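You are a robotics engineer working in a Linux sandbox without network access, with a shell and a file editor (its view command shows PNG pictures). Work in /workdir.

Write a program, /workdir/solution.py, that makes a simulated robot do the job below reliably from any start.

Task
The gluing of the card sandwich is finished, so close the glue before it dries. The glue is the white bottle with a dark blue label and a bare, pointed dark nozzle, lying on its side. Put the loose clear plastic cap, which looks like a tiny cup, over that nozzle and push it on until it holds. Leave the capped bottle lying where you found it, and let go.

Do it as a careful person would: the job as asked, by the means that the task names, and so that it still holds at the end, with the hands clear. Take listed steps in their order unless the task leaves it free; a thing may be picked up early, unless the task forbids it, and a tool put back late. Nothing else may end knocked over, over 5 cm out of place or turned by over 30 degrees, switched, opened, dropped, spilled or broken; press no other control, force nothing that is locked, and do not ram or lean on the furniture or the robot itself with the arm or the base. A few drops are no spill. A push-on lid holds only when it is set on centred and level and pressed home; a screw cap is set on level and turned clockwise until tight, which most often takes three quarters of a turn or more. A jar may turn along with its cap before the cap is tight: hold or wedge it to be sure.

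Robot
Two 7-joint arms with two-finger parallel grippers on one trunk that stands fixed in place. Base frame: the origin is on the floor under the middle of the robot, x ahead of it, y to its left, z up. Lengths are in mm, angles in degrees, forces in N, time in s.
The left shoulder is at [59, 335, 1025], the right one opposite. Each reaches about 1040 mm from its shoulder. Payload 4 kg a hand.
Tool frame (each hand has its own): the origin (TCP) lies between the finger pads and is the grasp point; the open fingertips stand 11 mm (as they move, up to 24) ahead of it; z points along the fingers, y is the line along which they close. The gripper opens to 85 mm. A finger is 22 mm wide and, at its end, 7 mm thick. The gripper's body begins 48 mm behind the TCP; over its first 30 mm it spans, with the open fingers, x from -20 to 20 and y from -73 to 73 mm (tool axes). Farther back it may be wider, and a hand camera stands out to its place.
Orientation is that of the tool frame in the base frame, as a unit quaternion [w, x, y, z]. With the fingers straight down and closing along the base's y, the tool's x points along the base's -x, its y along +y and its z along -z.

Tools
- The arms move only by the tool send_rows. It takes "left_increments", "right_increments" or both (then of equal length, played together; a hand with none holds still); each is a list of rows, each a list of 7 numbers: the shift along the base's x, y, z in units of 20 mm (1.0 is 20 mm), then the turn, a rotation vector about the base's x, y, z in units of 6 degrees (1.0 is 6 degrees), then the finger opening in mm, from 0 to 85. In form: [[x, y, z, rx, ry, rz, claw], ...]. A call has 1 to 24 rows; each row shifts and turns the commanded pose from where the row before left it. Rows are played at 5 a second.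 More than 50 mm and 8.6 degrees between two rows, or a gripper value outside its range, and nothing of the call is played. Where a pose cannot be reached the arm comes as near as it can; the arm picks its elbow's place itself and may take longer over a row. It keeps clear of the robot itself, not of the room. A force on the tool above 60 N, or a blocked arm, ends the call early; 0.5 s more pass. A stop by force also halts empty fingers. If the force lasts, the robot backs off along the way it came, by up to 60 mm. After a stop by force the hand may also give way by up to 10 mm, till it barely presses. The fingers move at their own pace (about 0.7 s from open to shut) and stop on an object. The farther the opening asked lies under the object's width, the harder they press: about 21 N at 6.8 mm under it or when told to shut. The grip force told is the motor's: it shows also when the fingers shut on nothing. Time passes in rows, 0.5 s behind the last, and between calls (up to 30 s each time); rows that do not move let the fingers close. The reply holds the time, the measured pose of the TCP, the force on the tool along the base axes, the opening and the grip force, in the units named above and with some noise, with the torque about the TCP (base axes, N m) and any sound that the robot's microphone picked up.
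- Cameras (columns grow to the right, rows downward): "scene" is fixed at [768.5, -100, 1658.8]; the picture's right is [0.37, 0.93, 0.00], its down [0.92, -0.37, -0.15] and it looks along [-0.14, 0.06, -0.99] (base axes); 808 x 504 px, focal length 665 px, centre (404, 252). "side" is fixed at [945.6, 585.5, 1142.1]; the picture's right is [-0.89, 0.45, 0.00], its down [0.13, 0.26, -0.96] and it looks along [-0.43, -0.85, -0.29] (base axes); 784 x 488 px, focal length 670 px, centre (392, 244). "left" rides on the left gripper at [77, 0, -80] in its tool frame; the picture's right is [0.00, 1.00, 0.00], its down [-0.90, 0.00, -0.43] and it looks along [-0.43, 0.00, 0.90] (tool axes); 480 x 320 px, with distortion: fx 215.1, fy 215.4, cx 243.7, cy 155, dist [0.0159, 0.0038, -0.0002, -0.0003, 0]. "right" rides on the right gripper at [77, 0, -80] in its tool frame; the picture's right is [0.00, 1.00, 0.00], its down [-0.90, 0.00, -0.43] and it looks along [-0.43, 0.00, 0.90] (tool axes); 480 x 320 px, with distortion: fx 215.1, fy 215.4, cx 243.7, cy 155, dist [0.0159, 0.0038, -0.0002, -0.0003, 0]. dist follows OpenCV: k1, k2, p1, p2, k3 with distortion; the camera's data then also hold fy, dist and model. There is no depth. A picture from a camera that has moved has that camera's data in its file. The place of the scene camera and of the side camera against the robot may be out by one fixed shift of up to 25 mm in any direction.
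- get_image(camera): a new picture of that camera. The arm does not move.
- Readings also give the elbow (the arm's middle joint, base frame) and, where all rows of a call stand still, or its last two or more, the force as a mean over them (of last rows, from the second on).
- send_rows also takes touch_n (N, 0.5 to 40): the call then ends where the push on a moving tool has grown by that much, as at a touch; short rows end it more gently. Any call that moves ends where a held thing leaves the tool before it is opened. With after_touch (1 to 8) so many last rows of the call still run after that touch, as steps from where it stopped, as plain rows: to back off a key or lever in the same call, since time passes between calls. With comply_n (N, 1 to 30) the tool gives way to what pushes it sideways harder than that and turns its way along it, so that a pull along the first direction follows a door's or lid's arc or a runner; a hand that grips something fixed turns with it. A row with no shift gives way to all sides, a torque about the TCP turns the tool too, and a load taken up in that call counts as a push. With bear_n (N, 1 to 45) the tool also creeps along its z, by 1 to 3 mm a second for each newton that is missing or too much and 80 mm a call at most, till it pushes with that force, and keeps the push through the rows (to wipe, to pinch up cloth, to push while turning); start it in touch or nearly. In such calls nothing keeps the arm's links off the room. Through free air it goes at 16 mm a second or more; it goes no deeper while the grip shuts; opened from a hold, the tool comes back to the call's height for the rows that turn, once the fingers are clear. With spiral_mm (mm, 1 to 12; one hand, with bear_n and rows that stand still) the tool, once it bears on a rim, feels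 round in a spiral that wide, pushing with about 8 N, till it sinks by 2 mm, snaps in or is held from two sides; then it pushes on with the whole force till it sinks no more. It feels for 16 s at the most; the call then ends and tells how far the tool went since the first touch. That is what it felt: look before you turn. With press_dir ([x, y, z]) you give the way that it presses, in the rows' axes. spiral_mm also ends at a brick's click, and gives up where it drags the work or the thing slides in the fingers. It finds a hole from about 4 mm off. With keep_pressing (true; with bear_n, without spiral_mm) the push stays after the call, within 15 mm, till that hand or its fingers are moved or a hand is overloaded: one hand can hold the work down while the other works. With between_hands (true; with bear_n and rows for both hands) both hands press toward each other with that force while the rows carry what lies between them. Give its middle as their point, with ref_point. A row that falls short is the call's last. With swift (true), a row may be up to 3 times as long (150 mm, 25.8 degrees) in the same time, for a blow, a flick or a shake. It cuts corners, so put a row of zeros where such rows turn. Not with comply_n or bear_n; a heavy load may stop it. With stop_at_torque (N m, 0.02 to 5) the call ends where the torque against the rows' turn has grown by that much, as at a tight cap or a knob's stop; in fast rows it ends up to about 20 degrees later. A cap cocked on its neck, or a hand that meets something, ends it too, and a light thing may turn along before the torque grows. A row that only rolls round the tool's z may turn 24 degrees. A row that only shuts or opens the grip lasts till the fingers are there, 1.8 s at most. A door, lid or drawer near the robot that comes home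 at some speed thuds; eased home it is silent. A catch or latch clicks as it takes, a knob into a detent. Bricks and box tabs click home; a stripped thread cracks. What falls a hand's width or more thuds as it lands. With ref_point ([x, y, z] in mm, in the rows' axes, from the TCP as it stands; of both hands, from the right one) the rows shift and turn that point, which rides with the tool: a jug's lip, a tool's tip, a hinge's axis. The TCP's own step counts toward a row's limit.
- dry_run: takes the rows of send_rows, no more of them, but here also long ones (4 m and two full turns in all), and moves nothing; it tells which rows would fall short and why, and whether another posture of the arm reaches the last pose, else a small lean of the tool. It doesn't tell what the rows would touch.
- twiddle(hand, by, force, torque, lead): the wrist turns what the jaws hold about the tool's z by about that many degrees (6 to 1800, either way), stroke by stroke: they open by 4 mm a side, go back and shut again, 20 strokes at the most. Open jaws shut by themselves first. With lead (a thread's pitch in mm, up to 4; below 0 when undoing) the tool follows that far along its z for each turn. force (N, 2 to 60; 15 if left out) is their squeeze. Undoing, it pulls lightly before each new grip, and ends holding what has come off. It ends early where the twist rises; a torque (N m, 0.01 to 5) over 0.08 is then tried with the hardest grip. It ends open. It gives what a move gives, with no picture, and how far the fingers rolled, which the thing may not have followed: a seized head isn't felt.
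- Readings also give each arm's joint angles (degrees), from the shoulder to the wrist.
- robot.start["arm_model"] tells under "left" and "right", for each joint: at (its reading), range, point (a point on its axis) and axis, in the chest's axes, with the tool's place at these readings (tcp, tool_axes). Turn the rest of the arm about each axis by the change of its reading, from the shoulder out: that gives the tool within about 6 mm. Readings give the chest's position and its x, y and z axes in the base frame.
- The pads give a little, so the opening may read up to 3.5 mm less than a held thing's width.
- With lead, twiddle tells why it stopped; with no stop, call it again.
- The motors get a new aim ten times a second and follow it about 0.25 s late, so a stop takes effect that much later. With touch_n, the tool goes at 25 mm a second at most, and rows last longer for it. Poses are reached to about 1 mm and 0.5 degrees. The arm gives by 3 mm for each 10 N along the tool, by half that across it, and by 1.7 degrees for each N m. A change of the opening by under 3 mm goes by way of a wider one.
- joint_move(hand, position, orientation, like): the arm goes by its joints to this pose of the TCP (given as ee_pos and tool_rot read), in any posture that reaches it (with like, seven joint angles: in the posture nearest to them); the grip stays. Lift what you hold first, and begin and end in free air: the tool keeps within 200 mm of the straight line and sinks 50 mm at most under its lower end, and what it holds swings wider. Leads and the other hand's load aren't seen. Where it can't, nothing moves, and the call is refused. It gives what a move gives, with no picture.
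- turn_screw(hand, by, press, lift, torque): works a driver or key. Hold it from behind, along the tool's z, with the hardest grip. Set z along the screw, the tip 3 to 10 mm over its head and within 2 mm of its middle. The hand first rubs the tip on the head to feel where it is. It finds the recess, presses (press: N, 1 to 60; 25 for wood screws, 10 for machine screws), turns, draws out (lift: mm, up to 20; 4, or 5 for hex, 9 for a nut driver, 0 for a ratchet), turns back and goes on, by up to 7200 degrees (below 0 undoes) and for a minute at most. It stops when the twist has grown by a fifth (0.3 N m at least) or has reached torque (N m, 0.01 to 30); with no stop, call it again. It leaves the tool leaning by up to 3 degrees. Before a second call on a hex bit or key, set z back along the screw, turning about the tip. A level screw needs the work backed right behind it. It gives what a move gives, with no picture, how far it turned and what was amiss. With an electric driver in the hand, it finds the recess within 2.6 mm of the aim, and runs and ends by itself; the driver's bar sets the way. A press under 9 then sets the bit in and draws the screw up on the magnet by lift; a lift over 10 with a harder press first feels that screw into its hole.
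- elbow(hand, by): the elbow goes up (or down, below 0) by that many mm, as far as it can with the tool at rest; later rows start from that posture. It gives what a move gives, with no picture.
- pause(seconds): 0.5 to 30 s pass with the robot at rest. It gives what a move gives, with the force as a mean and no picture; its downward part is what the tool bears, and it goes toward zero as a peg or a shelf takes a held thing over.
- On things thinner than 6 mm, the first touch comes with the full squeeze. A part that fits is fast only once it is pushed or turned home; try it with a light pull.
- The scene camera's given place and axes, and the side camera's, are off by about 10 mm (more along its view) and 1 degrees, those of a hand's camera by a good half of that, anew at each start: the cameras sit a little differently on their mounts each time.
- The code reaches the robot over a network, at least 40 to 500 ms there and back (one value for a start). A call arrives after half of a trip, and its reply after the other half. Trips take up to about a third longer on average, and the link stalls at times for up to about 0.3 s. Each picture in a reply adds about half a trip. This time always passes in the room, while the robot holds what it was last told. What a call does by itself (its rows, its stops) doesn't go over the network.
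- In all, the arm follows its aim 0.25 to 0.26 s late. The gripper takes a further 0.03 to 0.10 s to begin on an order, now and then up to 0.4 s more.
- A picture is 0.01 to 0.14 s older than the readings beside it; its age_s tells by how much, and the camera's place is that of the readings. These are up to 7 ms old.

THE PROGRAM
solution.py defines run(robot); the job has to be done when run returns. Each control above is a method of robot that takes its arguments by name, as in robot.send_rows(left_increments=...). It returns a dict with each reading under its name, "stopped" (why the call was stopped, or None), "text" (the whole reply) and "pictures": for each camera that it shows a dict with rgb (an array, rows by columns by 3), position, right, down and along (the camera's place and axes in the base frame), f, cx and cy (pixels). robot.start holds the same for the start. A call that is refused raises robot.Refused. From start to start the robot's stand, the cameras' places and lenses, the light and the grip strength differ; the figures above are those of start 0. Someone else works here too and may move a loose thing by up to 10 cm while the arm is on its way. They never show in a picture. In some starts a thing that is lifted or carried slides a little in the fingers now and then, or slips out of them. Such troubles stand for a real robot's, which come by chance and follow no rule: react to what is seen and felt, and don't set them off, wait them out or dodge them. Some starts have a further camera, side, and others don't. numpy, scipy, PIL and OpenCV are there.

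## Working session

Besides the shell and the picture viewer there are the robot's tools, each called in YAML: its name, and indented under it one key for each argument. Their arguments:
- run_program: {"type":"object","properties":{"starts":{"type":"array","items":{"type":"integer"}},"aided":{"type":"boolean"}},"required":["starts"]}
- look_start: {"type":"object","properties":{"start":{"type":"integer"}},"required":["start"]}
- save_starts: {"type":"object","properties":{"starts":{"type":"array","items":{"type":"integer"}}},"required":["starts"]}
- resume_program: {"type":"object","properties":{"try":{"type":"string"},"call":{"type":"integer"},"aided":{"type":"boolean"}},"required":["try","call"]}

Start 0 reads:
time: 0.0
left_ee_pos: [515.1, 173.3, 987.4]
left_tool_rot: [0.0, -0.001, 1.0, 0.0]
left_contact_force: [0.3, 0.6, -0.3]
left_torque: [0.01, -0.02, -0.02]
left_grip_width: 85.4
left_grip_force: 0.0
left_joint angles: [-14.7, 39.1, -61.0, 82.1, 34.2, 78.7, 132.6]
left_elbow: [308.9, 404.9, 1353.1]
right_ee_pos: [481.6, -251.8, 998.6]
right_tool_rot: [0.0, 0.0, 1.0, 0.0]
right_contact_force: [-0.3, -0.1, 1.2]
right_torque: [-0.03, 0.01, 0.01]
right_grip_width: 85.2
right_grip_force: 0.1
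right_joint angles: [-24.6, 27.6, -52.9, 91.3, 22.8, 72.6, 147.9]
right_elbow: [232.4, -417.5, 1398.3]
chest position: [-0.0, 0.0, 1024.6]
chest axes: [[1.0, 0.0, 0.0], [0.0, 1.0, 0.0], [0.0, 0.0, 1.0]]
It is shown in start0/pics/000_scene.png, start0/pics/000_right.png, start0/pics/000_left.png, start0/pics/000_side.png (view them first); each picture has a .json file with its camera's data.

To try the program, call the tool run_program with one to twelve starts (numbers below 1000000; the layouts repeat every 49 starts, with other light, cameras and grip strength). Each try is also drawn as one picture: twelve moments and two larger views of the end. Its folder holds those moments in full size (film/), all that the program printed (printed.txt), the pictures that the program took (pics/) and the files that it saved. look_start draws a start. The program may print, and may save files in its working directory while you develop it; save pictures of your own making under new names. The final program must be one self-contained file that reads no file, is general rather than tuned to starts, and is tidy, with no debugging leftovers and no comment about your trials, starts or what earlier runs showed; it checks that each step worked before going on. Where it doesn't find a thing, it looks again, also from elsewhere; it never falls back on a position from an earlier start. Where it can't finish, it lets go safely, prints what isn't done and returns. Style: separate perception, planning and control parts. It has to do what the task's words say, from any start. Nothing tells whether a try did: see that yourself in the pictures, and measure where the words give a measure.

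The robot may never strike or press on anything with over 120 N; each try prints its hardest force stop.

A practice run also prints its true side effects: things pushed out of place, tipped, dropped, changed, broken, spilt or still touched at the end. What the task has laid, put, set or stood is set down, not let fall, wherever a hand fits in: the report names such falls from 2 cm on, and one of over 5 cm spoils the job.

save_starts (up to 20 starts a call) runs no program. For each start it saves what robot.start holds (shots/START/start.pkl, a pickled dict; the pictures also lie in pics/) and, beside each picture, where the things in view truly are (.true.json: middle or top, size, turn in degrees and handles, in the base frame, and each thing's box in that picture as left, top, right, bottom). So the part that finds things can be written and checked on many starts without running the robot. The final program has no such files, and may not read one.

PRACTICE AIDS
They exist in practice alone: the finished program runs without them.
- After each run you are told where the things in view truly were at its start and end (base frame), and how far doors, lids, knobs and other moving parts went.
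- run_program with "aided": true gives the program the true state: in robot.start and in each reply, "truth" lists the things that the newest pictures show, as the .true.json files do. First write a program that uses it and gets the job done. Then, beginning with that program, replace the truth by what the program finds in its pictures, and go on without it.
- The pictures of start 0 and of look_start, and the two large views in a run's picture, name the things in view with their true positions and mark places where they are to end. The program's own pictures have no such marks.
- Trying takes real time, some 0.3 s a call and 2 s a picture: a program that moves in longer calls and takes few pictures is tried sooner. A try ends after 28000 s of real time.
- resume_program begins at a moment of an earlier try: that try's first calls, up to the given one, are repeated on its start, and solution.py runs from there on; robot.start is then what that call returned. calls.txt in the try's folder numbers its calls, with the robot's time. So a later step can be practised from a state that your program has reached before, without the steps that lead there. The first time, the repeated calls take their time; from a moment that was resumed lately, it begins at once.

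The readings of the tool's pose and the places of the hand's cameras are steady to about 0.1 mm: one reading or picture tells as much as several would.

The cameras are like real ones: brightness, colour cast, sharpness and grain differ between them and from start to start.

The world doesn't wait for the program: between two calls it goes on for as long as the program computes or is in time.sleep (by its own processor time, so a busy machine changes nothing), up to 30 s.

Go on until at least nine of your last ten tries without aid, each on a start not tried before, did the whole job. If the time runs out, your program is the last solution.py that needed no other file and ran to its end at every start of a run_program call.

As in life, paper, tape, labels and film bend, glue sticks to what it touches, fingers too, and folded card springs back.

```bash
cd /workdir; ls -laR . | head -50; for f in start0/pics/*.json; do echo $f; cat $f; echo; done; nproc; free -g; python3 -c "import cv2, scipy, numpy, sys; print(cv2.__version__, scipy.__version__, numpy.__version__, sys.version)"; pip list 2>/dev/null
```

```text
.:
total 16
drwxr-xr-x  4 agent agent 4096 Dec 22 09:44 .
drwxr-xr-x 22 root  root  4096 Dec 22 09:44 ..
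drwxr-xr-x  2 agent agent 4096 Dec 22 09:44 pics
drwxr-xr-x  3 agent agent 4096 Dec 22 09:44 start0

./pics:
total 8
drwxr-xr-x 2 agent agent 4096 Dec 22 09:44 .
drwxr-xr-x 4 agent agent 4096 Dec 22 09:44 ..

./start0:
total 12
drwxr-xr-x 3 agent agent 4096 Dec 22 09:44 .
drwxr-xr-x 4 agent agent 4096 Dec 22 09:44 ..
drwxr-xr-x 2 agent agent 4096 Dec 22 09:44 pics

./start0/pics:
total 1276
drwxr-xr-x 2 agent agent   4096 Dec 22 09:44 .
drwxr-xr-x 3 agent agent   4096 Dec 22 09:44 ..
-rw-r--r-- 1 agent agent    270 Jan  1  1970 000_left.json
-rw-r--r-- 1 agent agent 181188 Jan  1  1970 000_left.png
-rw-r--r-- 1 agent agent    275 Jan  1  1970 000_right.json
-rw-r--r-- 1 agent agent 165057 Jan  1  1970 000_right.png
-rw-r--r-- 1 agent agent    195 Jan  1  1970 000_scene.json
-rw-r--r-- 1 agent agent 486944 Jan  1  1970 000_scene.png
-rw-r--r-- 1 agent agent    194 Jan  1  1970 000_side.json
-rw-r--r-- 1 agent agent 441221 Jan  1  1970 000_side.png
start0/pics/000_left.json
{"position": [438.8, 174.2, 1066.8], "right": [0.0, 1.0, -0.0002], "down": [0.9028, 0.0001, 0.4299], "along": [0.4299, -0.0001, -0.9028], "f": 215.1, "cx": 243.7, "cy": 155.0, "fy": 215.4, "dist": [0.0159, 0.0038, -0.0002, -0.0003, 0], "model": "radial", "age_s": 0.042}
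start0/pics/000_right.json
{"position": [404.7, -252.4, 1078.9], "right": [0.0007, 1.0, -0.0002], "down": [0.9028, -0.0005, 0.4301], "along": [0.4301, -0.0005, -0.9028], "f": 215.1, "cx": 243.7, "cy": 155.0, "fy": 215.4, "dist": [0.0159, 0.0038, -0.0002, -0.0003, 0], "model": "radial", "age_s": 0.018}
start0/pics/000_scene.json
{"position": [768.5, -100.0, 1658.8], "right": [0.3702, 0.9289, 0.0], "down": [0.9178, -0.3658, -0.1541], "along": [-0.1432, 0.0571, -0.988], "f": 665.2, "cx": 404.0, "cy": 252.0, "age_s": 0.018}
start0/pics/000_side.json
{"position": [945.6, 585.5, 1142.1], "right": [-0.8925, 0.451, 0.0], "down": [0.1304, 0.2582, -0.9573], "along": [-0.4317, -0.8544, -0.2892], "f": 670.4, "cx": 392.0, "cy": 244.0, "age_s": 0.04}
2
               total        used        free      shared  buff/cache   available
Mem:               3           0           3           0           0           3
Swap:              0           0           0
4.12.0 1.16.1 2.3.5 3.13.15 (main, Aug  5 2026, 12:25:43) [GCC 15.3.0]
```

View /workdir/start0/pics/000_scene.png

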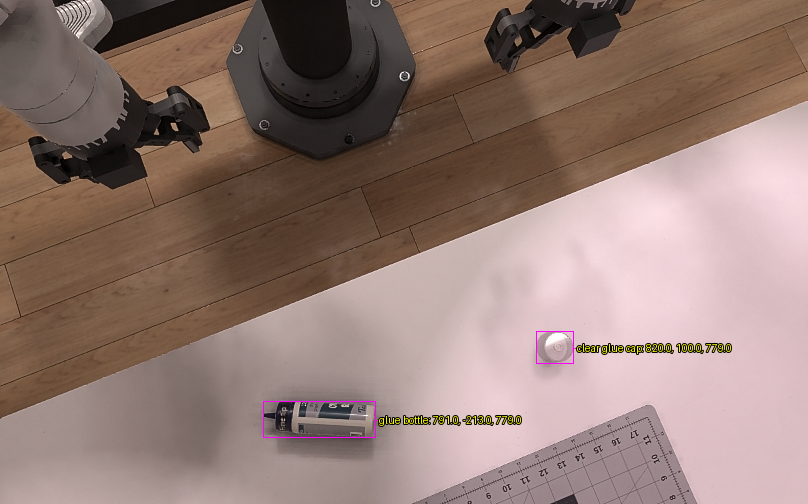

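View /workdir/start0/pics/000_right.png

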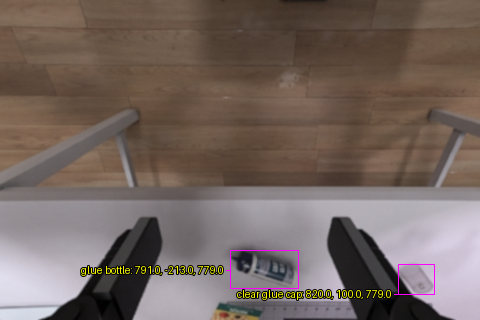

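View /workdir/start0/pics/000_left.png

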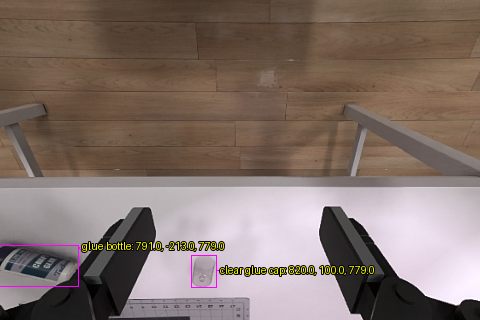

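View /workdir/start0/pics/000_side.png

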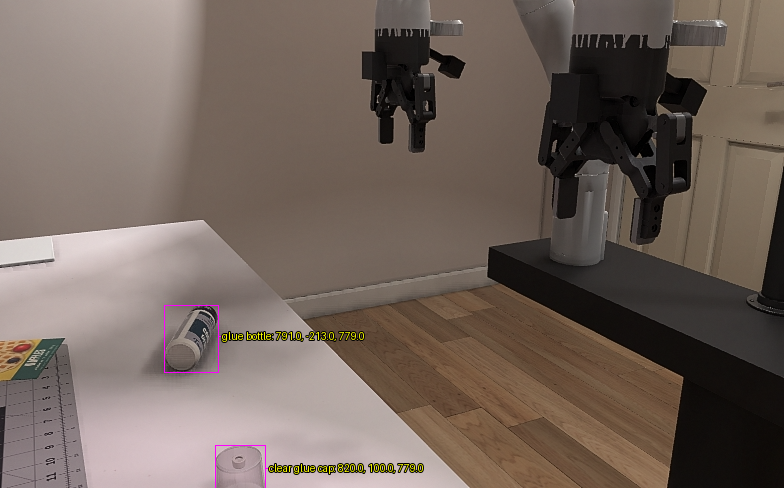

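save_starts:
  starts: [0,1,2,3,4,5,6,7,8,9,10,11,12,13,14,15,16,17,18,19]

```text
shots/0: start.pkl, pics/000_scene.true.json, pics/000_right.true.json, pics/000_left.true.json, pics/000_side.true.json
shots/1: start.pkl, pics/000_scene.true.json, pics/000_right.true.json, pics/000_left.true.json, pics/000_side.true.json
shots/2: start.pkl, pics/000_scene.true.json, pics/000_right.true.json, pics/000_left.true.json, pics/000_side.true.json
shots/3: start.pkl, pics/000_scene.true.json, pics/000_right.true.json, pics/000_left.true.json, pics/000_side.true.json
shots/4: start.pkl, pics/000_scene.true.json, pics/000_right.true.json, pics/000_left.true.json, pics/000_side.true.json
shots/5: start.pkl, pics/000_scene.true.json, pics/000_right.true.json, pics/000_left.true.json, pics/000_side.true.json
shots/6: start.pkl, pics/000_scene.true.json, pics/000_right.true.json, pics/000_left.true.json, pics/000_side.true.json
shots/7: start.pkl, pics/000_scene.true.json, pics/000_right.true.json, pics/000_left.true.json, pics/000_side.true.json
shots/8: start.pkl, pics/000_scene.true.json, pics/000_right.true.json, pics/000_left.true.json, pics/000_side.true.json
shots/9: start.pkl, pics/000_scene.true.json, pics/000_right.true.json, pics/000_left.true.json, pics/000_side.true.json
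shots/10: start.pkl, pics/000_scene.true.json, pics/000_right.true.json, pics/000_left.true.json, pics/000_side.true.json
shots/11: start.pkl, pics/000_scene.true.json, pics/000_right.true.json, pics/000_left.true.json, pics/000_side.true.json
shots/12: start.pkl, pics/000_scene.true.json, pics/000_right.true.json, pics/000_left.true.json, pics/000_side.true.json
shots/13: start.pkl, pics/000_scene.true.json, pics/000_right.true.json, pics/000_left.true.json, pics/000_side.true.json
shots/14: start.pkl, pics/000_scene.true.json, pics/000_right.true.json, pics/000_left.true.json, pics/000_side.true.json
shots/15: start.pkl, pics/000_scene.true.json, pics/000_right.true.json, pics/000_left.true.json, pics/000_side.true.json
shots/16: start.pkl, pics/000_scene.true.json, pics/000_right.true.json, pics/000_left.true.json, pics/000_side.true.json
shots/17: start.pkl, pics/000_scene.true.json, pics/000_right.true.json, pics/000_left.true.json, pics/000_side.true.json
shots/18: start.pkl, pics/000_scene.true.json, pics/000_right.true.json, pics/000_left.true.json, pics/000_side.true.json
shots/19: start.pkl, pics/000_scene.true.json, pics/000_right.true.json, pics/000_left.true.json, pics/000_side.true.json
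```

```bash
cd /workdir; ls -R shots/0 shots/1; cat shots/0/pics/*.true.json; python3 -c "
import pickle
d=pickle.load(open('shots/0/start.pkl','rb'))
for k,v in d.items():
    if k=='pictures':
        for c,p in v.items():
            print(c,{kk:(vv if kk!='rgb' else vv.shape) for kk,vv in p.items()})
    else: print(k,repr(v))
"
```

```text
shots/0:
pics
start.pkl

shots/0/pics:
000_left.json
000_left.png
000_left.true.json
000_right.json
000_right.png
000_right.true.json
000_scene.json
000_scene.png
000_scene.true.json
000_side.json
000_side.png
000_side.true.json

shots/1:
pics
start.pkl

shots/1/pics:
000_left.json
000_left.png
000_left.true.json
000_right.json
000_right.png
000_right.true.json
000_scene.json
000_scene.png
000_scene.true.json
000_side.json
000_side.png
000_side.true.json
{"time_s": 0.0, "things": [{"name": "glue bottle", "centre": [791.0, -213.0, 779.0], "size": [39.0, 39.0, 139.0], "yaw": 155.0, "tilt": 90, "foot_top_z": [760.0, 799.0], "box": [-13, 245, 78, 286]}, {"name": "clear glue cap", "centre": [820.0, 100.0, 779.0], "size": [42.0, 41.0, 39.0], "yaw": -90.0, "tilt": 0, "foot_top_z": [760.0, 799.0], "box": [191, 255, 216, 287]}]}{"time_s": 0.0, "things": [{"name": "glue bottle", "centre": [791.0, -213.0, 779.0], "size": [39.0, 39.0, 139.0], "yaw": 155.0, "tilt": 90, "foot_top_z": [760.0, 799.0], "box": [230, 250, 298, 288]}, {"name": "clear glue cap", "centre": [820.0, 100.0, 779.0], "size": [42.0, 41.0, 39.0], "yaw": -90.0, "tilt": 0, "foot_top_z": [760.0, 799.0], "box": [398, 264, 434, 294]}]}{"time_s": 0.0, "things": [{"name": "glue bottle", "centre": [791.0, -213.0, 779.0], "size": [39.0, 39.0, 139.0], "yaw": 155.0, "tilt": 90, "foot_top_z": [760.0, 799.0], "box": [263, 401, 375, 437]}, {"name": "clear glue cap", "centre": [820.0, 100.0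, 779.0], "size": [42.0, 41.0, 39.0], "yaw": -90.0, "tilt": 0, "foot_top_z": [760.0, 799.0], "box": [536, 331, 573, 363]}]}{"time_s": 0.0, "things": [{"name": "glue bottle", "centre": [791.0, -213.0, 779.0], "size": [39.0, 39.0, 139.0], "yaw": 155.0, "tilt": 90, "foot_top_z": [760.0, 799.0], "box": [164, 305, 218, 372]}, {"name": "clear glue cap", "centre": [820.0, 100.0, 779.0], "size": [42.0, 41.0, 39.0], "yaw": -90.0, "tilt": 0, "foot_top_z": [760.0, 799.0], "box": [215, 445, 265, 488]}]}stopped None
text 'time: 0.0\nleft_ee_pos: [515.1, 173.3, 987.4]\nleft_tool_rot: [0.0, -0.001, 1.0, 0.0]\nleft_contact_force: [0.3, 0.6, -0.3]\nleft_torque: [0.01, -0.02, -0.02]\nleft_grip_width: 85.4\nleft_grip_force: 0.0\nleft_joint angles: [-14.7, 39.1, -61.0, 82.1, 34.2, 78.7, 132.6]\nleft_elbow: [308.9, 404.9, 1353.1]\nright_ee_pos: [481.6, -251.8, 998.6]\nright_tool_rot: [0.0, 0.0, 1.0, 0.0]\nright_contact_force: [-0.3, -0.1, 1.2]\nright_torque: [-0.03, 0.01, 0.01]\nright_grip_width: 85.2\nright_grip_force: 0.1\nright_joint angles: [-24.6, 27.6, -52.9, 91.3, 22.8, 72.6, 147.9]\nright_elbow: [232.4, -417.5, 1398.3]\nchest position: [-0.0, 0.0, 1024.6]\nchest axes: [[1.0, 0.0, 0.0], [0.0, 1.0, 0.0], [0.0, 0.0, 1.0]]'
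time 0.0
left_ee_pos [515.1, 173.3, 987.4]
left_tool_rot [0.0, -0.001, 1.0, 0.0]
left_contact_force [0.3, 0.6, -0.3]
left_torque [0.01, -0.02, -0.02]
left_grip_width 85.4
left_grip_force 0.0
left_joint angles [-14.7, 39.1, -61.0, 82.1, 34.2, 78.7, 132.6]
left_elbow [308.9, 404.9, 1353.1]
right_ee_pos [481.6, -251.8, 998.6]
right_tool_rot [0.0, 0.0, 1.0, 0.0]
right_contact_force [-0.3, -0.1, 1.2]
right_torque [-0.03, 0.01, 0.01]
right_grip_width 85.2
right_grip_force 0.1
right_joint angles [-24.6, 27.6, -52.9, 91.3, 22.8, 72.6, 147.9]
right_elbow [232.4, -417.5, 1398.3]
chest position [-0.0, 0.0, 1024.6]
chest axes [[1.0, 0.0, 0.0], [0.0, 1.0, 0.0], [0.0, 0.0, 1.0]]
scene {'position': array([ 768.5, -100. , 1658.8]), 'right': array([0.3702, 0.9289, 0.    ]), 'down': array([ 0.9178, -0.3658, -0.1541]), 'along': array([-0.1432,  0.0571, -0.988 ]), 'f': 665.2, 'cx': 404.0, 'cy': 252.0, 'age_s': 0.018, 'rgb': (504, 808, 3)}
right {'position': array([ 404.7, -252.4, 1078.9]), 'right': array([ 7.e-04,  1.e+00, -2.e-04]), 'down': array([ 9.028e-01, -5.000e-04,  4.301e-01]), 'along': array([ 4.301e-01, -5.000e-04, -9.028e-01]), 'f': 215.1, 'cx': 243.7, 'cy': 155.0, 'fy': 215.4, 'dist': array([ 0.0159,  0.0038, -0.0002, -0.0003,  0.    ]), 'model': 'radial', 'age_s': 0.018, 'rgb': (320, 480, 3)}
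left {'position': array([ 438.8,  174.2, 1066.8]), 'right': array([ 0.e+00,  1.e+00, -2.e-04]), 'down': array([9.028e-01, 1.000e-04, 4.299e-01]), 'along': array([ 4.299e-01, -1.000e-04, -9.028e-01]), 'f': 215.1, 'cx': 243.7, 'cy': 155.0, 'fy': 215.4, 'dist': array([ 0.0159,  0.0038, -0.0002, -0.0003,  0.    ]), 'model': 'radial', 'age_s': 0.042, 'rgb': (320, 480, 3)}
side {'position': array([ 945.6,  585.5, 1142.1]), 'right': array([-0.8925,  0.451 ,  0.    ]), 'down': array([ 0.1304,  0.2582, -0.9573]), 'along': array([-0.4317, -0.8544, -0.2892]), 'f': 670.4, 'cx': 392.0, 'cy': 244.0, 'age_s': 0.04, 'rgb': (488, 784, 3)}
arm_model {'left': {'at': [-14.67, 39.05, -60.95, 82.12, 34.17, 78.66, 132.56], 'range': [[-175.0, 175.0], [-126.0, 126.0], [-175.0, 175.0], [2.0, 145.0], [-175.0, 175.0], [-117.0, 117.0], [-175.0, 175.0]], 'point': [[60.0, 330.0, -128.4], [58.6, 335.2, 0.0], [185.3, 374.9, 163.4], [310.1, 404.4, 330.3], [445.1, 250.0, 292.8], [515.3, 173.4, 272.0], [515.2, 173.3, 104.5]], 'axis': [[0.0, 0.0, -1.0], [-0.2532, 0.9674, 0.0], [0.6095, 0.1595, 0.7765], [0.5338, 0.6416, -0.5508], [0.6641, -0.7214, -0.1966], [0.7357, 0.6773, -0.0001], [-0.0001, -0.0001, -1.0]], 'slides': [False, False, False, False, False, False, False], 'tcp': [515.2, 173.3, -37.5], 'tool_axes': [[-1.0, -0.0013, 0.0001], [-0.0013, 1.0, -0.0001], [-0.0001, -0.0001, -1.0]]}, 'right': {'at': [-24.59, 27.64, -52.86, 91.28, 22.81, 72.55, 147.94], 'range': [[-175.0, 175.0], [-126.0, 126.0], [-175.0, 175.0], [2.0, 145.0], [-175.0, 175.0], [-117.0, 117.0], [-175.0, 175.0]], 'point': [[60.0, -330.0, -128.4], [57.8, -334.9, 0.0], [143.8, -381.3, 186.4], [230.1, -416.5, 375.1], [396.1, -305.6, 315.0], [481.7, -251.8, 283.2], [481.6, -251.7, 115.8]], 'axis': [[0.0, 0.0, 1.0], [0.4162, 0.9093, 0.0], [-0.4218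, 0.193, -0.8859], [-0.3908, 0.8429, 0.3698], [-0.8085, -0.5064, 0.2998], [-0.5308, 0.8475, -0.0001], [0.0, 0.0001, 1.0]], 'slides': [False, False, False, False, False, False, False], 'tcp': [481.6, -251.7, -26.3], 'tool_axes': [[-1.0, 0.0, 0.0], [0.0, 1.0, -0.0001], [0.0, -0.0001, -1.0]]}}
```

save_starts:
  starts: [20,21,22,23,24,25,26,27,28,29,30,31,32,33,34,35]

```text
shots/20: start.pkl, pics/000_scene.true.json, pics/000_right.true.json, pics/000_left.true.json, pics/000_side.true.json
shots/21: start.pkl, pics/000_scene.true.json, pics/000_right.true.json, pics/000_left.true.json, pics/000_side.true.json
shots/22: start.pkl, pics/000_scene.true.json, pics/000_right.true.json, pics/000_left.true.json, pics/000_side.true.json
shots/23: start.pkl, pics/000_scene.true.json, pics/000_right.true.json, pics/000_left.true.json, pics/000_side.true.json
shots/24: start.pkl, pics/000_scene.true.json, pics/000_right.true.json, pics/000_left.true.json, pics/000_side.true.json
shots/25: start.pkl, pics/000_scene.true.json, pics/000_right.true.json, pics/000_left.true.json, pics/000_side.true.json
shots/26: start.pkl, pics/000_scene.true.json, pics/000_right.true.json, pics/000_left.true.json, pics/000_side.true.json
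shots/27: start.pkl, pics/000_scene.true.json, pics/000_right.true.json, pics/000_left.true.json, pics/000_side.true.json
shots/28: start.pkl, pics/000_scene.true.json, pics/000_right.true.json, pics/000_left.true.json, pics/000_side.true.json
shots/29: start.pkl, pics/000_scene.true.json, pics/000_right.true.json, pics/000_left.true.json, pics/000_side.true.json
shots/30: start.pkl, pics/000_scene.true.json, pics/000_right.true.json, pics/000_left.true.json, pics/000_side.true.json
shots/31: start.pkl, pics/000_scene.true.json, pics/000_right.true.json, pics/000_left.true.json, pics/000_side.true.json
shots/32: start.pkl, pics/000_scene.true.json, pics/000_right.true.json, pics/000_left.true.json, pics/000_side.true.json
shots/33: start.pkl, pics/000_scene.true.json, pics/000_right.true.json, pics/000_left.true.json, pics/000_side.true.json
shots/34: start.pkl, pics/000_scene.true.json, pics/000_right.true.json, pics/000_left.true.json, pics/000_side.true.json
shots/35: start.pkl, pics/000_scene.true.json, pics/000_right.true.json, pics/000_left.true.json, pics/000_side.true.json
```

```bash
cd /workdir; mkdir -p dev; cat > dev/list.py <<'E'
import pickle,json,glob,os,sys
import numpy as np
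for s in sorted(int(x) for x in os.listdir('shots')):
    d=pickle.load(open(f'shots/{s}/start.pkl','rb'))
    th={}
    seen={}
    for f in glob.glob(f'shots/{s}/pics/*.true.json'):
        for t in json.load(open(f))['things']:
            th[t['name']]=t; seen.setdefault(t['name'],[]).append(f.split('_')[-1][:2])
    print(s,'side' in d['pictures'],d['pictures']['scene']['position'],d['pictures']['scene']['rgb'].shape,d['pictures']['left']['rgb'].shape,d['pictures']['left']['f'],d['chest position'])
    for n,t in th.items(): print('    ',n,t['centre'],t['size'],t['yaw'],t['tilt'],t['foot_top_z'],seen[n])
E
python3 dev/list.py
```

```text
0 True [ 768.5 -100.  1658.8] (504, 808, 3) (320, 480, 3) 215.1 [-0.0, 0.0, 1024.6]
     glue bottle [791.0, -213.0, 779.0] [39.0, 39.0, 139.0] 155.0 90 [760.0, 799.0] ['si', 'sc', 'ri', 'le']
     clear glue cap [820.0, 100.0, 779.0] [42.0, 41.0, 39.0] -90.0 0 [760.0, 799.0] ['si', 'sc', 'ri', 'le']
1 True [ 877.  -208.4 1595.7] (504, 808, 3) (320, 480, 3) 215.1 [-0.0, 0.0, 1024.7]
     glue bottle [741.0, -213.0, 779.0] [39.0, 39.0, 139.0] 155.0 90 [760.0, 799.0] ['si', 'sc', 'ri', 'le']
     clear glue cap [770.0, 100.0, 779.0] [42.0, 41.0, 39.0] -90.0 0 [760.0, 799.0] ['si', 'sc', 'ri', 'le']
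2 True [ 720.7   55.9 1657.5] (504, 808, 3) (320, 480, 3) 215.1 [-0.1, 0.1, 1024.7]
     glue bottle [791.0, -113.0, 779.0] [39.0, 39.0, 139.0] 155.0 90 [760.0, 799.0] ['si', 'sc', 'ri', 'le']
     clear glue cap [820.0, 200.0, 779.0] [42.0, 41.0, 39.0] -90.0 0 [760.0, 799.0] ['si', 'sc', 'ri', 'le']
3 True [ 405.4 -184.7 1814.6] (504, 808, 3) (320, 480, 3) 215.1 [-0.1, -0.2, 1024.7]
     glue bottle [841.0, -163.0, 779.0] [39.0, 39.0, 139.0] 155.0 90 [760.0, 799.0] ['si', 'sc', 'ri', 'le']
     clear glue cap [870.0, 150.0, 779.0] [42.0, 41.0, 39.0] -90.0 0 [760.0, 799.0] ['si', 'sc', 'ri', 'le']
4 True [ 789.   -63.  1636.2] (504, 808, 3) (320, 480, 3) 215.1 [-0.1, 0.2, 1024.9]
     glue bottle [741.0, -163.0, 779.0] [39.0, 39.0, 139.0] 155.0 90 [760.0, 799.0] ['si', 'sc', 'ri', 'le']
     clear glue cap [770.0, 150.0, 779.0] [42.0, 41.0, 39.0] -90.0 0 [760.0, 799.0] ['si', 'sc', 'ri', 'le']
5 True [ 796.3  -16.2 1668.6] (504, 808, 3) (320, 480, 3) 215.1 [-0.1, -0.0, 1024.9]
     glue bottle [791.0, -163.0, 779.0] [39.0, 39.0, 139.0] 155.0 90 [760.0, 799.0] ['si', 'sc', 'ri', 'le']
     clear glue cap [820.0, 150.0, 779.0] [42.0, 41.0, 39.0] -90.0 0 [760.0, 799.0] ['si', 'sc', 'ri', 'le']
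6 True [ 8.3370e+02 -2.0000e-01  2.1619e+03] (504, 808, 3) (320, 480, 3) 215.1 [0.0, -0.0, 1024.8]
     glue bottle [791.0, -213.0, 779.0] [39.0, 39.0, 139.0] 155.0 90 [760.0, 799.0] ['si', 'sc', 'ri', 'le']
     clear glue cap [820.0, 100.0, 779.0] [42.0, 41.0, 39.0] -90.0 0 [760.0, 799.0] ['si', 'sc', 'ri', 'le']
7 True [ 773.3   36.  1638.4] (504, 808, 3) (320, 480, 3) 215.1 [0.2, -0.0, 1024.8]
     glue bottle [741.0, -213.0, 779.0] [39.0, 39.0, 139.0] 155.0 90 [760.0, 799.0] ['si', 'sc', 'ri', 'le']
     clear glue cap [770.0, 100.0, 779.0] [42.0, 41.0, 39.0] -90.0 0 [760.0, 799.0] ['si', 'sc', 'ri', 'le']
8 True [ 816.8  -68.4 1653.2] (504, 808, 3) (320, 480, 3) 215.1 [-0.3, 0.1, 1024.8]
     glue bottle [791.0, -113.0, 779.0] [39.0, 39.0, 139.0] 155.0 90 [760.0, 799.0] ['si', 'sc', 'ri', 'le']
     clear glue cap [820.0, 200.0, 779.0] [42.0, 41.0, 39.0] -90.0 0 [760.0, 799.0] ['si', 'sc', 'ri', 'le']
9 True [ 924.2  -77.5 1787.6] (504, 808, 3) (320, 480, 3) 215.1 [0.1, 0.0, 1024.9]
     glue bottle [841.0, -163.0, 779.0] [39.0, 39.0, 139.0] 155.0 90 [760.0, 799.0] ['si', 'sc', 'ri', 'le']
     clear glue cap [870.0, 150.0, 779.0] [42.0, 41.0, 39.0] -90.0 0 [760.0, 799.0] ['si', 'sc', 'ri', 'le']
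10 True [ 686.1 -213.8 1632.2] (504, 808, 3) (320, 480, 3) 215.1 [-0.1, -0.0, 1024.8]
     glue bottle [741.0, -163.0, 779.0] [39.0, 39.0, 139.0] 155.0 90 [760.0, 799.0] ['si', 'sc', 'ri', 'le']
11 True [ 847.2  -26.8 1646.9] (504, 808, 3) (320, 480, 3) 215.1 [0.0, 0.2, 1024.8]
     glue bottle [791.0, -163.0, 779.0] [39.0, 39.0, 139.0] 155.0 90 [760.0, 799.0] ['si', 'sc', 'ri', 'le']
     clear glue cap [820.0, 150.0, 779.0] [42.0, 41.0, 39.0] -90.0 0 [760.0, 799.0] ['si', 'sc', 'ri', 'le']
12 True [ 817.3    4.3 1783.7] (504, 808, 3) (320, 480, 3) 215.1 [0.1, -0.0, 1024.8]
     glue bottle [791.0, -213.0, 779.0] [39.0, 39.0, 139.0] 155.0 90 [760.0, 799.0] ['si', 'sc', 'ri', 'le']
     clear glue cap [820.0, 100.0, 779.0] [42.0, 41.0, 39.0] -90.0 0 [760.0, 799.0] ['si', 'sc', 'ri', 'le']
13 True [ 906.2  -39.2 1621.2] (504, 808, 3) (320, 480, 3) 215.1 [0.2, -0.1, 1024.8]
     glue bottle [741.0, -213.0, 779.0] [39.0, 39.0, 139.0] 155.0 90 [760.0, 799.0] ['si', 'sc', 'ri', 'le']
     clear glue cap [770.0, 100.0, 779.0] [42.0, 41.0, 39.0] -90.0 0 [760.0, 799.0] ['si', 'sc', 'ri', 'le']
     printed box card [943.0, -270.0, 762.0] [112.0, 88.0, 0.0] -108.0 0 [762.0, 762.0] ['si', 'sc', 'ri', 'le']
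14 True [ 654.4   69.4 1849.2] (504, 808, 3) (320, 480, 3) 215.1 [0.0, -0.0, 1024.6]
     glue bottle [791.0, -113.0, 779.0] [39.0, 39.0, 139.0] 155.0 90 [760.0, 799.0] ['si', 'sc', 'ri', 'le']
     clear glue cap [820.0, 200.0, 779.0] [42.0, 41.0, 39.0] -90.0 0 [760.0, 799.0] ['si', 'sc', 'ri', 'le']
15 True [ 584.6 -248.2 1861.9] (504, 808, 3) (320, 480, 3) 215.1 [0.1, 0.0, 1025.0]
     glue bottle [841.0, -163.0, 779.0] [39.0, 39.0, 139.0] 155.0 90 [760.0, 799.0] ['si', 'sc', 'ri', 'le']
     clear glue cap [870.0, 150.0, 779.0] [42.0, 41.0, 39.0] -90.0 0 [760.0, 799.0] ['si', 'sc', 'ri', 'le']
16 True [ 910.1  -97.3 1586.9] (504, 808, 3) (320, 480, 3) 215.1 [0.0, 0.1, 1024.8]
     glue bottle [741.0, -163.0, 779.0] [39.0, 39.0, 139.0] 155.0 90 [760.0, 799.0] ['si', 'sc', 'ri', 'le']
     clear glue cap [770.0, 150.0, 779.0] [42.0, 41.0, 39.0] -90.0 0 [760.0, 799.0] ['si', 'sc', 'ri', 'le']
17 True [ 760.4  -52.8 1651.8] (504, 808, 3) (320, 480, 3) 215.1 [0.0, 0.2, 1024.7]
     glue bottle [791.0, -163.0, 779.0] [39.0, 39.0, 139.0] 155.0 90 [760.0, 799.0] ['si', 'sc', 'ri', 'le']
     clear glue cap [820.0, 150.0, 779.0] [42.0, 41.0, 39.0] -90.0 0 [760.0, 799.0] ['si', 'sc', 'ri', 'le']
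18 True [ 715.6 -121.6 1660.6] (504, 808, 3) (320, 480, 3) 215.1 [0.0, -0.0, 1024.9]
     glue bottle [791.0, -213.0, 779.0] [39.0, 39.0, 139.0] 155.0 90 [760.0, 799.0] ['si', 'sc', 'ri', 'le']
19 True [ 9.5430e+02 -1.0000e-01  1.9764e+03] (504, 808, 3) (320, 480, 3) 215.1 [0.1, -0.1, 1024.7]
     glue bottle [741.0, -213.0, 779.0] [39.0, 39.0, 139.0] 155.0 90 [760.0, 799.0] ['si', 'sc', 'ri', 'le']
     clear glue cap [770.0, 100.0, 779.0] [42.0, 41.0, 39.0] -90.0 0 [760.0, 799.0] ['si', 'sc', 'ri', 'le']
20 True [ 844.8  220.5 1962.9] (504, 808, 3) (320, 480, 3) 215.1 [-0.0, -0.0, 1024.7]
     glue bottle [791.0, -113.0, 779.0] [39.0, 39.0, 139.0] 155.0 90 [760.0, 799.0] ['si', 'sc', 'ri', 'le']
     clear glue cap [820.0, 200.0, 779.0] [42.0, 41.0, 39.0] -90.0 0 [760.0, 799.0] ['si', 'sc', 'ri', 'le']
21 True [ 874.4 -164.8 1646.4] (504, 808, 3) (320, 480, 3) 215.1 [0.0, -0.0, 1024.7]
     glue bottle [841.0, -163.0, 779.0] [39.0, 39.0, 139.0] 155.0 90 [760.0, 799.0] ['si', 'sc', 'ri', 'le']
22 True [ 756.9  -97.2 1773.1] (504, 808, 3) (320, 480, 3) 215.1 [0.0, -0.1, 1025.0]
     glue bottle [741.0, -163.0, 779.0] [39.0, 39.0, 139.0] 155.0 90 [760.0, 799.0] ['si', 'sc', 'ri', 'le']
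     clear glue cap [770.0, 150.0, 779.0] [42.0, 41.0, 39.0] -90.0 0 [760.0, 799.0] ['si', 'sc', 'ri', 'le']
23 True [ 852.9  -13.6 1629.9] (504, 808, 3) (320, 480, 3) 215.1 [-0.0, 0.1, 1024.9]
     glue bottle [791.0, -163.0, 779.0] [39.0, 39.0, 139.0] 155.0 90 [760.0, 799.0] ['si', 'sc', 'ri', 'le']
24 True [ 685.5 -361.1 2180.8] (504, 808, 3) (320, 480, 3) 215.1 [-0.1, -0.2, 1024.6]
     glue bottle [791.0, -213.0, 779.0] [39.0, 39.0, 139.0] 155.0 90 [760.0, 799.0] ['si', 'sc', 'ri', 'le']
     clear glue cap [820.0, 100.0, 779.0] [42.0, 41.0, 39.0] -90.0 0 [760.0, 799.0] ['si', 'sc', 'ri', 'le']
25 True [ 856.3 -172.7 1632.3] (504, 808, 3) (320, 480, 3) 215.1 [-0.0, -0.0, 1024.8]
     glue bottle [741.0, -213.0, 779.0] [39.0, 39.0, 139.0] 155.0 90 [760.0, 799.0] ['si', 'sc', 'ri', 'le']
     clear glue cap [770.0, 100.0, 779.0] [42.0, 41.0, 39.0] -90.0 0 [760.0, 799.0] ['si', 'sc', 'ri', 'le']
26 True [ 703.2 -245.3 1837.2] (504, 808, 3) (320, 480, 3) 215.1 [-0.1, -0.1, 1024.7]
     glue bottle [791.0, -113.0, 779.0] [39.0, 39.0, 139.0] 155.0 90 [760.0, 799.0] ['si', 'sc', 'ri', 'le']
     clear glue cap [820.0, 200.0, 779.0] [42.0, 41.0, 39.0] -90.0 0 [760.0, 799.0] ['si', 'sc', 'ri', 'le']
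27 True [ 720.4   41.4 1673. ] (504, 808, 3) (320, 480, 3) 215.1 [0.0, -0.1, 1024.7]
     glue bottle [841.0, -163.0, 779.0] [39.0, 39.0, 139.0] 155.0 90 [760.0, 799.0] ['si', 'sc', 'ri', 'le']
     clear glue cap [870.0, 150.0, 779.0] [42.0, 41.0, 39.0] -90.0 0 [760.0, 799.0] ['si', 'sc', 'ri', 'le']
28 True [ 740.1  139.7 1630.1] (504, 808, 3) (320, 480, 3) 215.1 [0.0, 0.0, 1024.7]
     glue bottle [741.0, -163.0, 779.0] [39.0, 39.0, 139.0] 155.0 90 [760.0, 799.0] ['si', 'sc', 'ri', 'le']
29 True [ 536.    -8.1 1630.8] (504, 808, 3) (320, 480, 3) 215.1 [0.1, -0.1, 1024.8]
     glue bottle [791.0, -163.0, 779.0] [39.0, 39.0, 139.0] 155.0 90 [760.0, 799.0] ['si', 'sc', 'ri', 'le']
     clear glue cap [820.0, 150.0, 779.0] [42.0, 41.0, 39.0] -90.0 0 [760.0, 799.0] ['si', 'sc', 'ri', 'le']
30 True [1021.1 -212.7 1933.3] (504, 808, 3) (320, 480, 3) 215.1 [-0.1, -0.1, 1024.8]
     glue bottle [791.0, -213.0, 779.0] [39.0, 39.0, 139.0] 155.0 90 [760.0, 799.0] ['si', 'sc', 'ri', 'le']
     clear glue cap [820.0, 100.0, 779.0] [42.0, 41.0, 39.0] -90.0 0 [760.0, 799.0] ['si', 'sc', 'ri', 'le']
31 True [ 371.7 -162.3 1828.1] (504, 808, 3) (320, 480, 3) 215.1 [0.1, -0.0, 1025.0]
     glue bottle [741.0, -213.0, 779.0] [39.0, 39.0, 139.0] 155.0 90 [760.0, 799.0] ['si', 'sc', 'ri', 'le']
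     clear glue cap [770.0, 100.0, 779.0] [42.0, 41.0, 39.0] -90.0 0 [760.0, 799.0] ['si', 'sc', 'ri', 'le']
32 True [ 772.4    6.4 1648.6] (504, 808, 3) (320, 480, 3) 215.1 [-0.1, 0.0, 1024.8]
     glue bottle [791.0, -113.0, 779.0] [39.0, 39.0, 139.0] 155.0 90 [760.0, 799.0] ['si', 'sc', 'ri', 'le']
33 True [ 791.2  -11.1 1666.6] (504, 808, 3) (320, 480, 3) 215.1 [0.1, -0.1, 1024.8]
     glue bottle [841.0, -163.0, 779.0] [39.0, 39.0, 139.0] 155.0 90 [760.0, 799.0] ['si', 'sc', 'ri', 'le']
34 True [ 720.   -51.1 1653.8] (504, 808, 3) (320, 480, 3) 215.1 [0.0, -0.1, 1024.8]
     glue bottle [741.0, -163.0, 779.0] [39.0, 39.0, 139.0] 155.0 90 [760.0, 799.0] ['si', 'sc', 'ri', 'le']
     clear glue cap [770.0, 150.0, 779.0] [42.0, 41.0, 39.0] -90.0 0 [760.0, 799.0] ['si', 'sc', 'ri', 'le']
35 True [ 764.8  -87.3 1828.2] (504, 808, 3) (320, 480, 3) 215.1 [-0.0, 0.1, 1024.8]
     glue bottle [791.0, -163.0, 779.0] [39.0, 39.0, 139.0] 155.0 90 [760.0, 799.0] ['si', 'sc', 'ri', 'le']
     clear glue cap [820.0, 150.0, 779.0] [42.0, 41.0, 39.0] -90.0 0 [760.0, 799.0] ['si', 'sc', 'ri', 'le']
```

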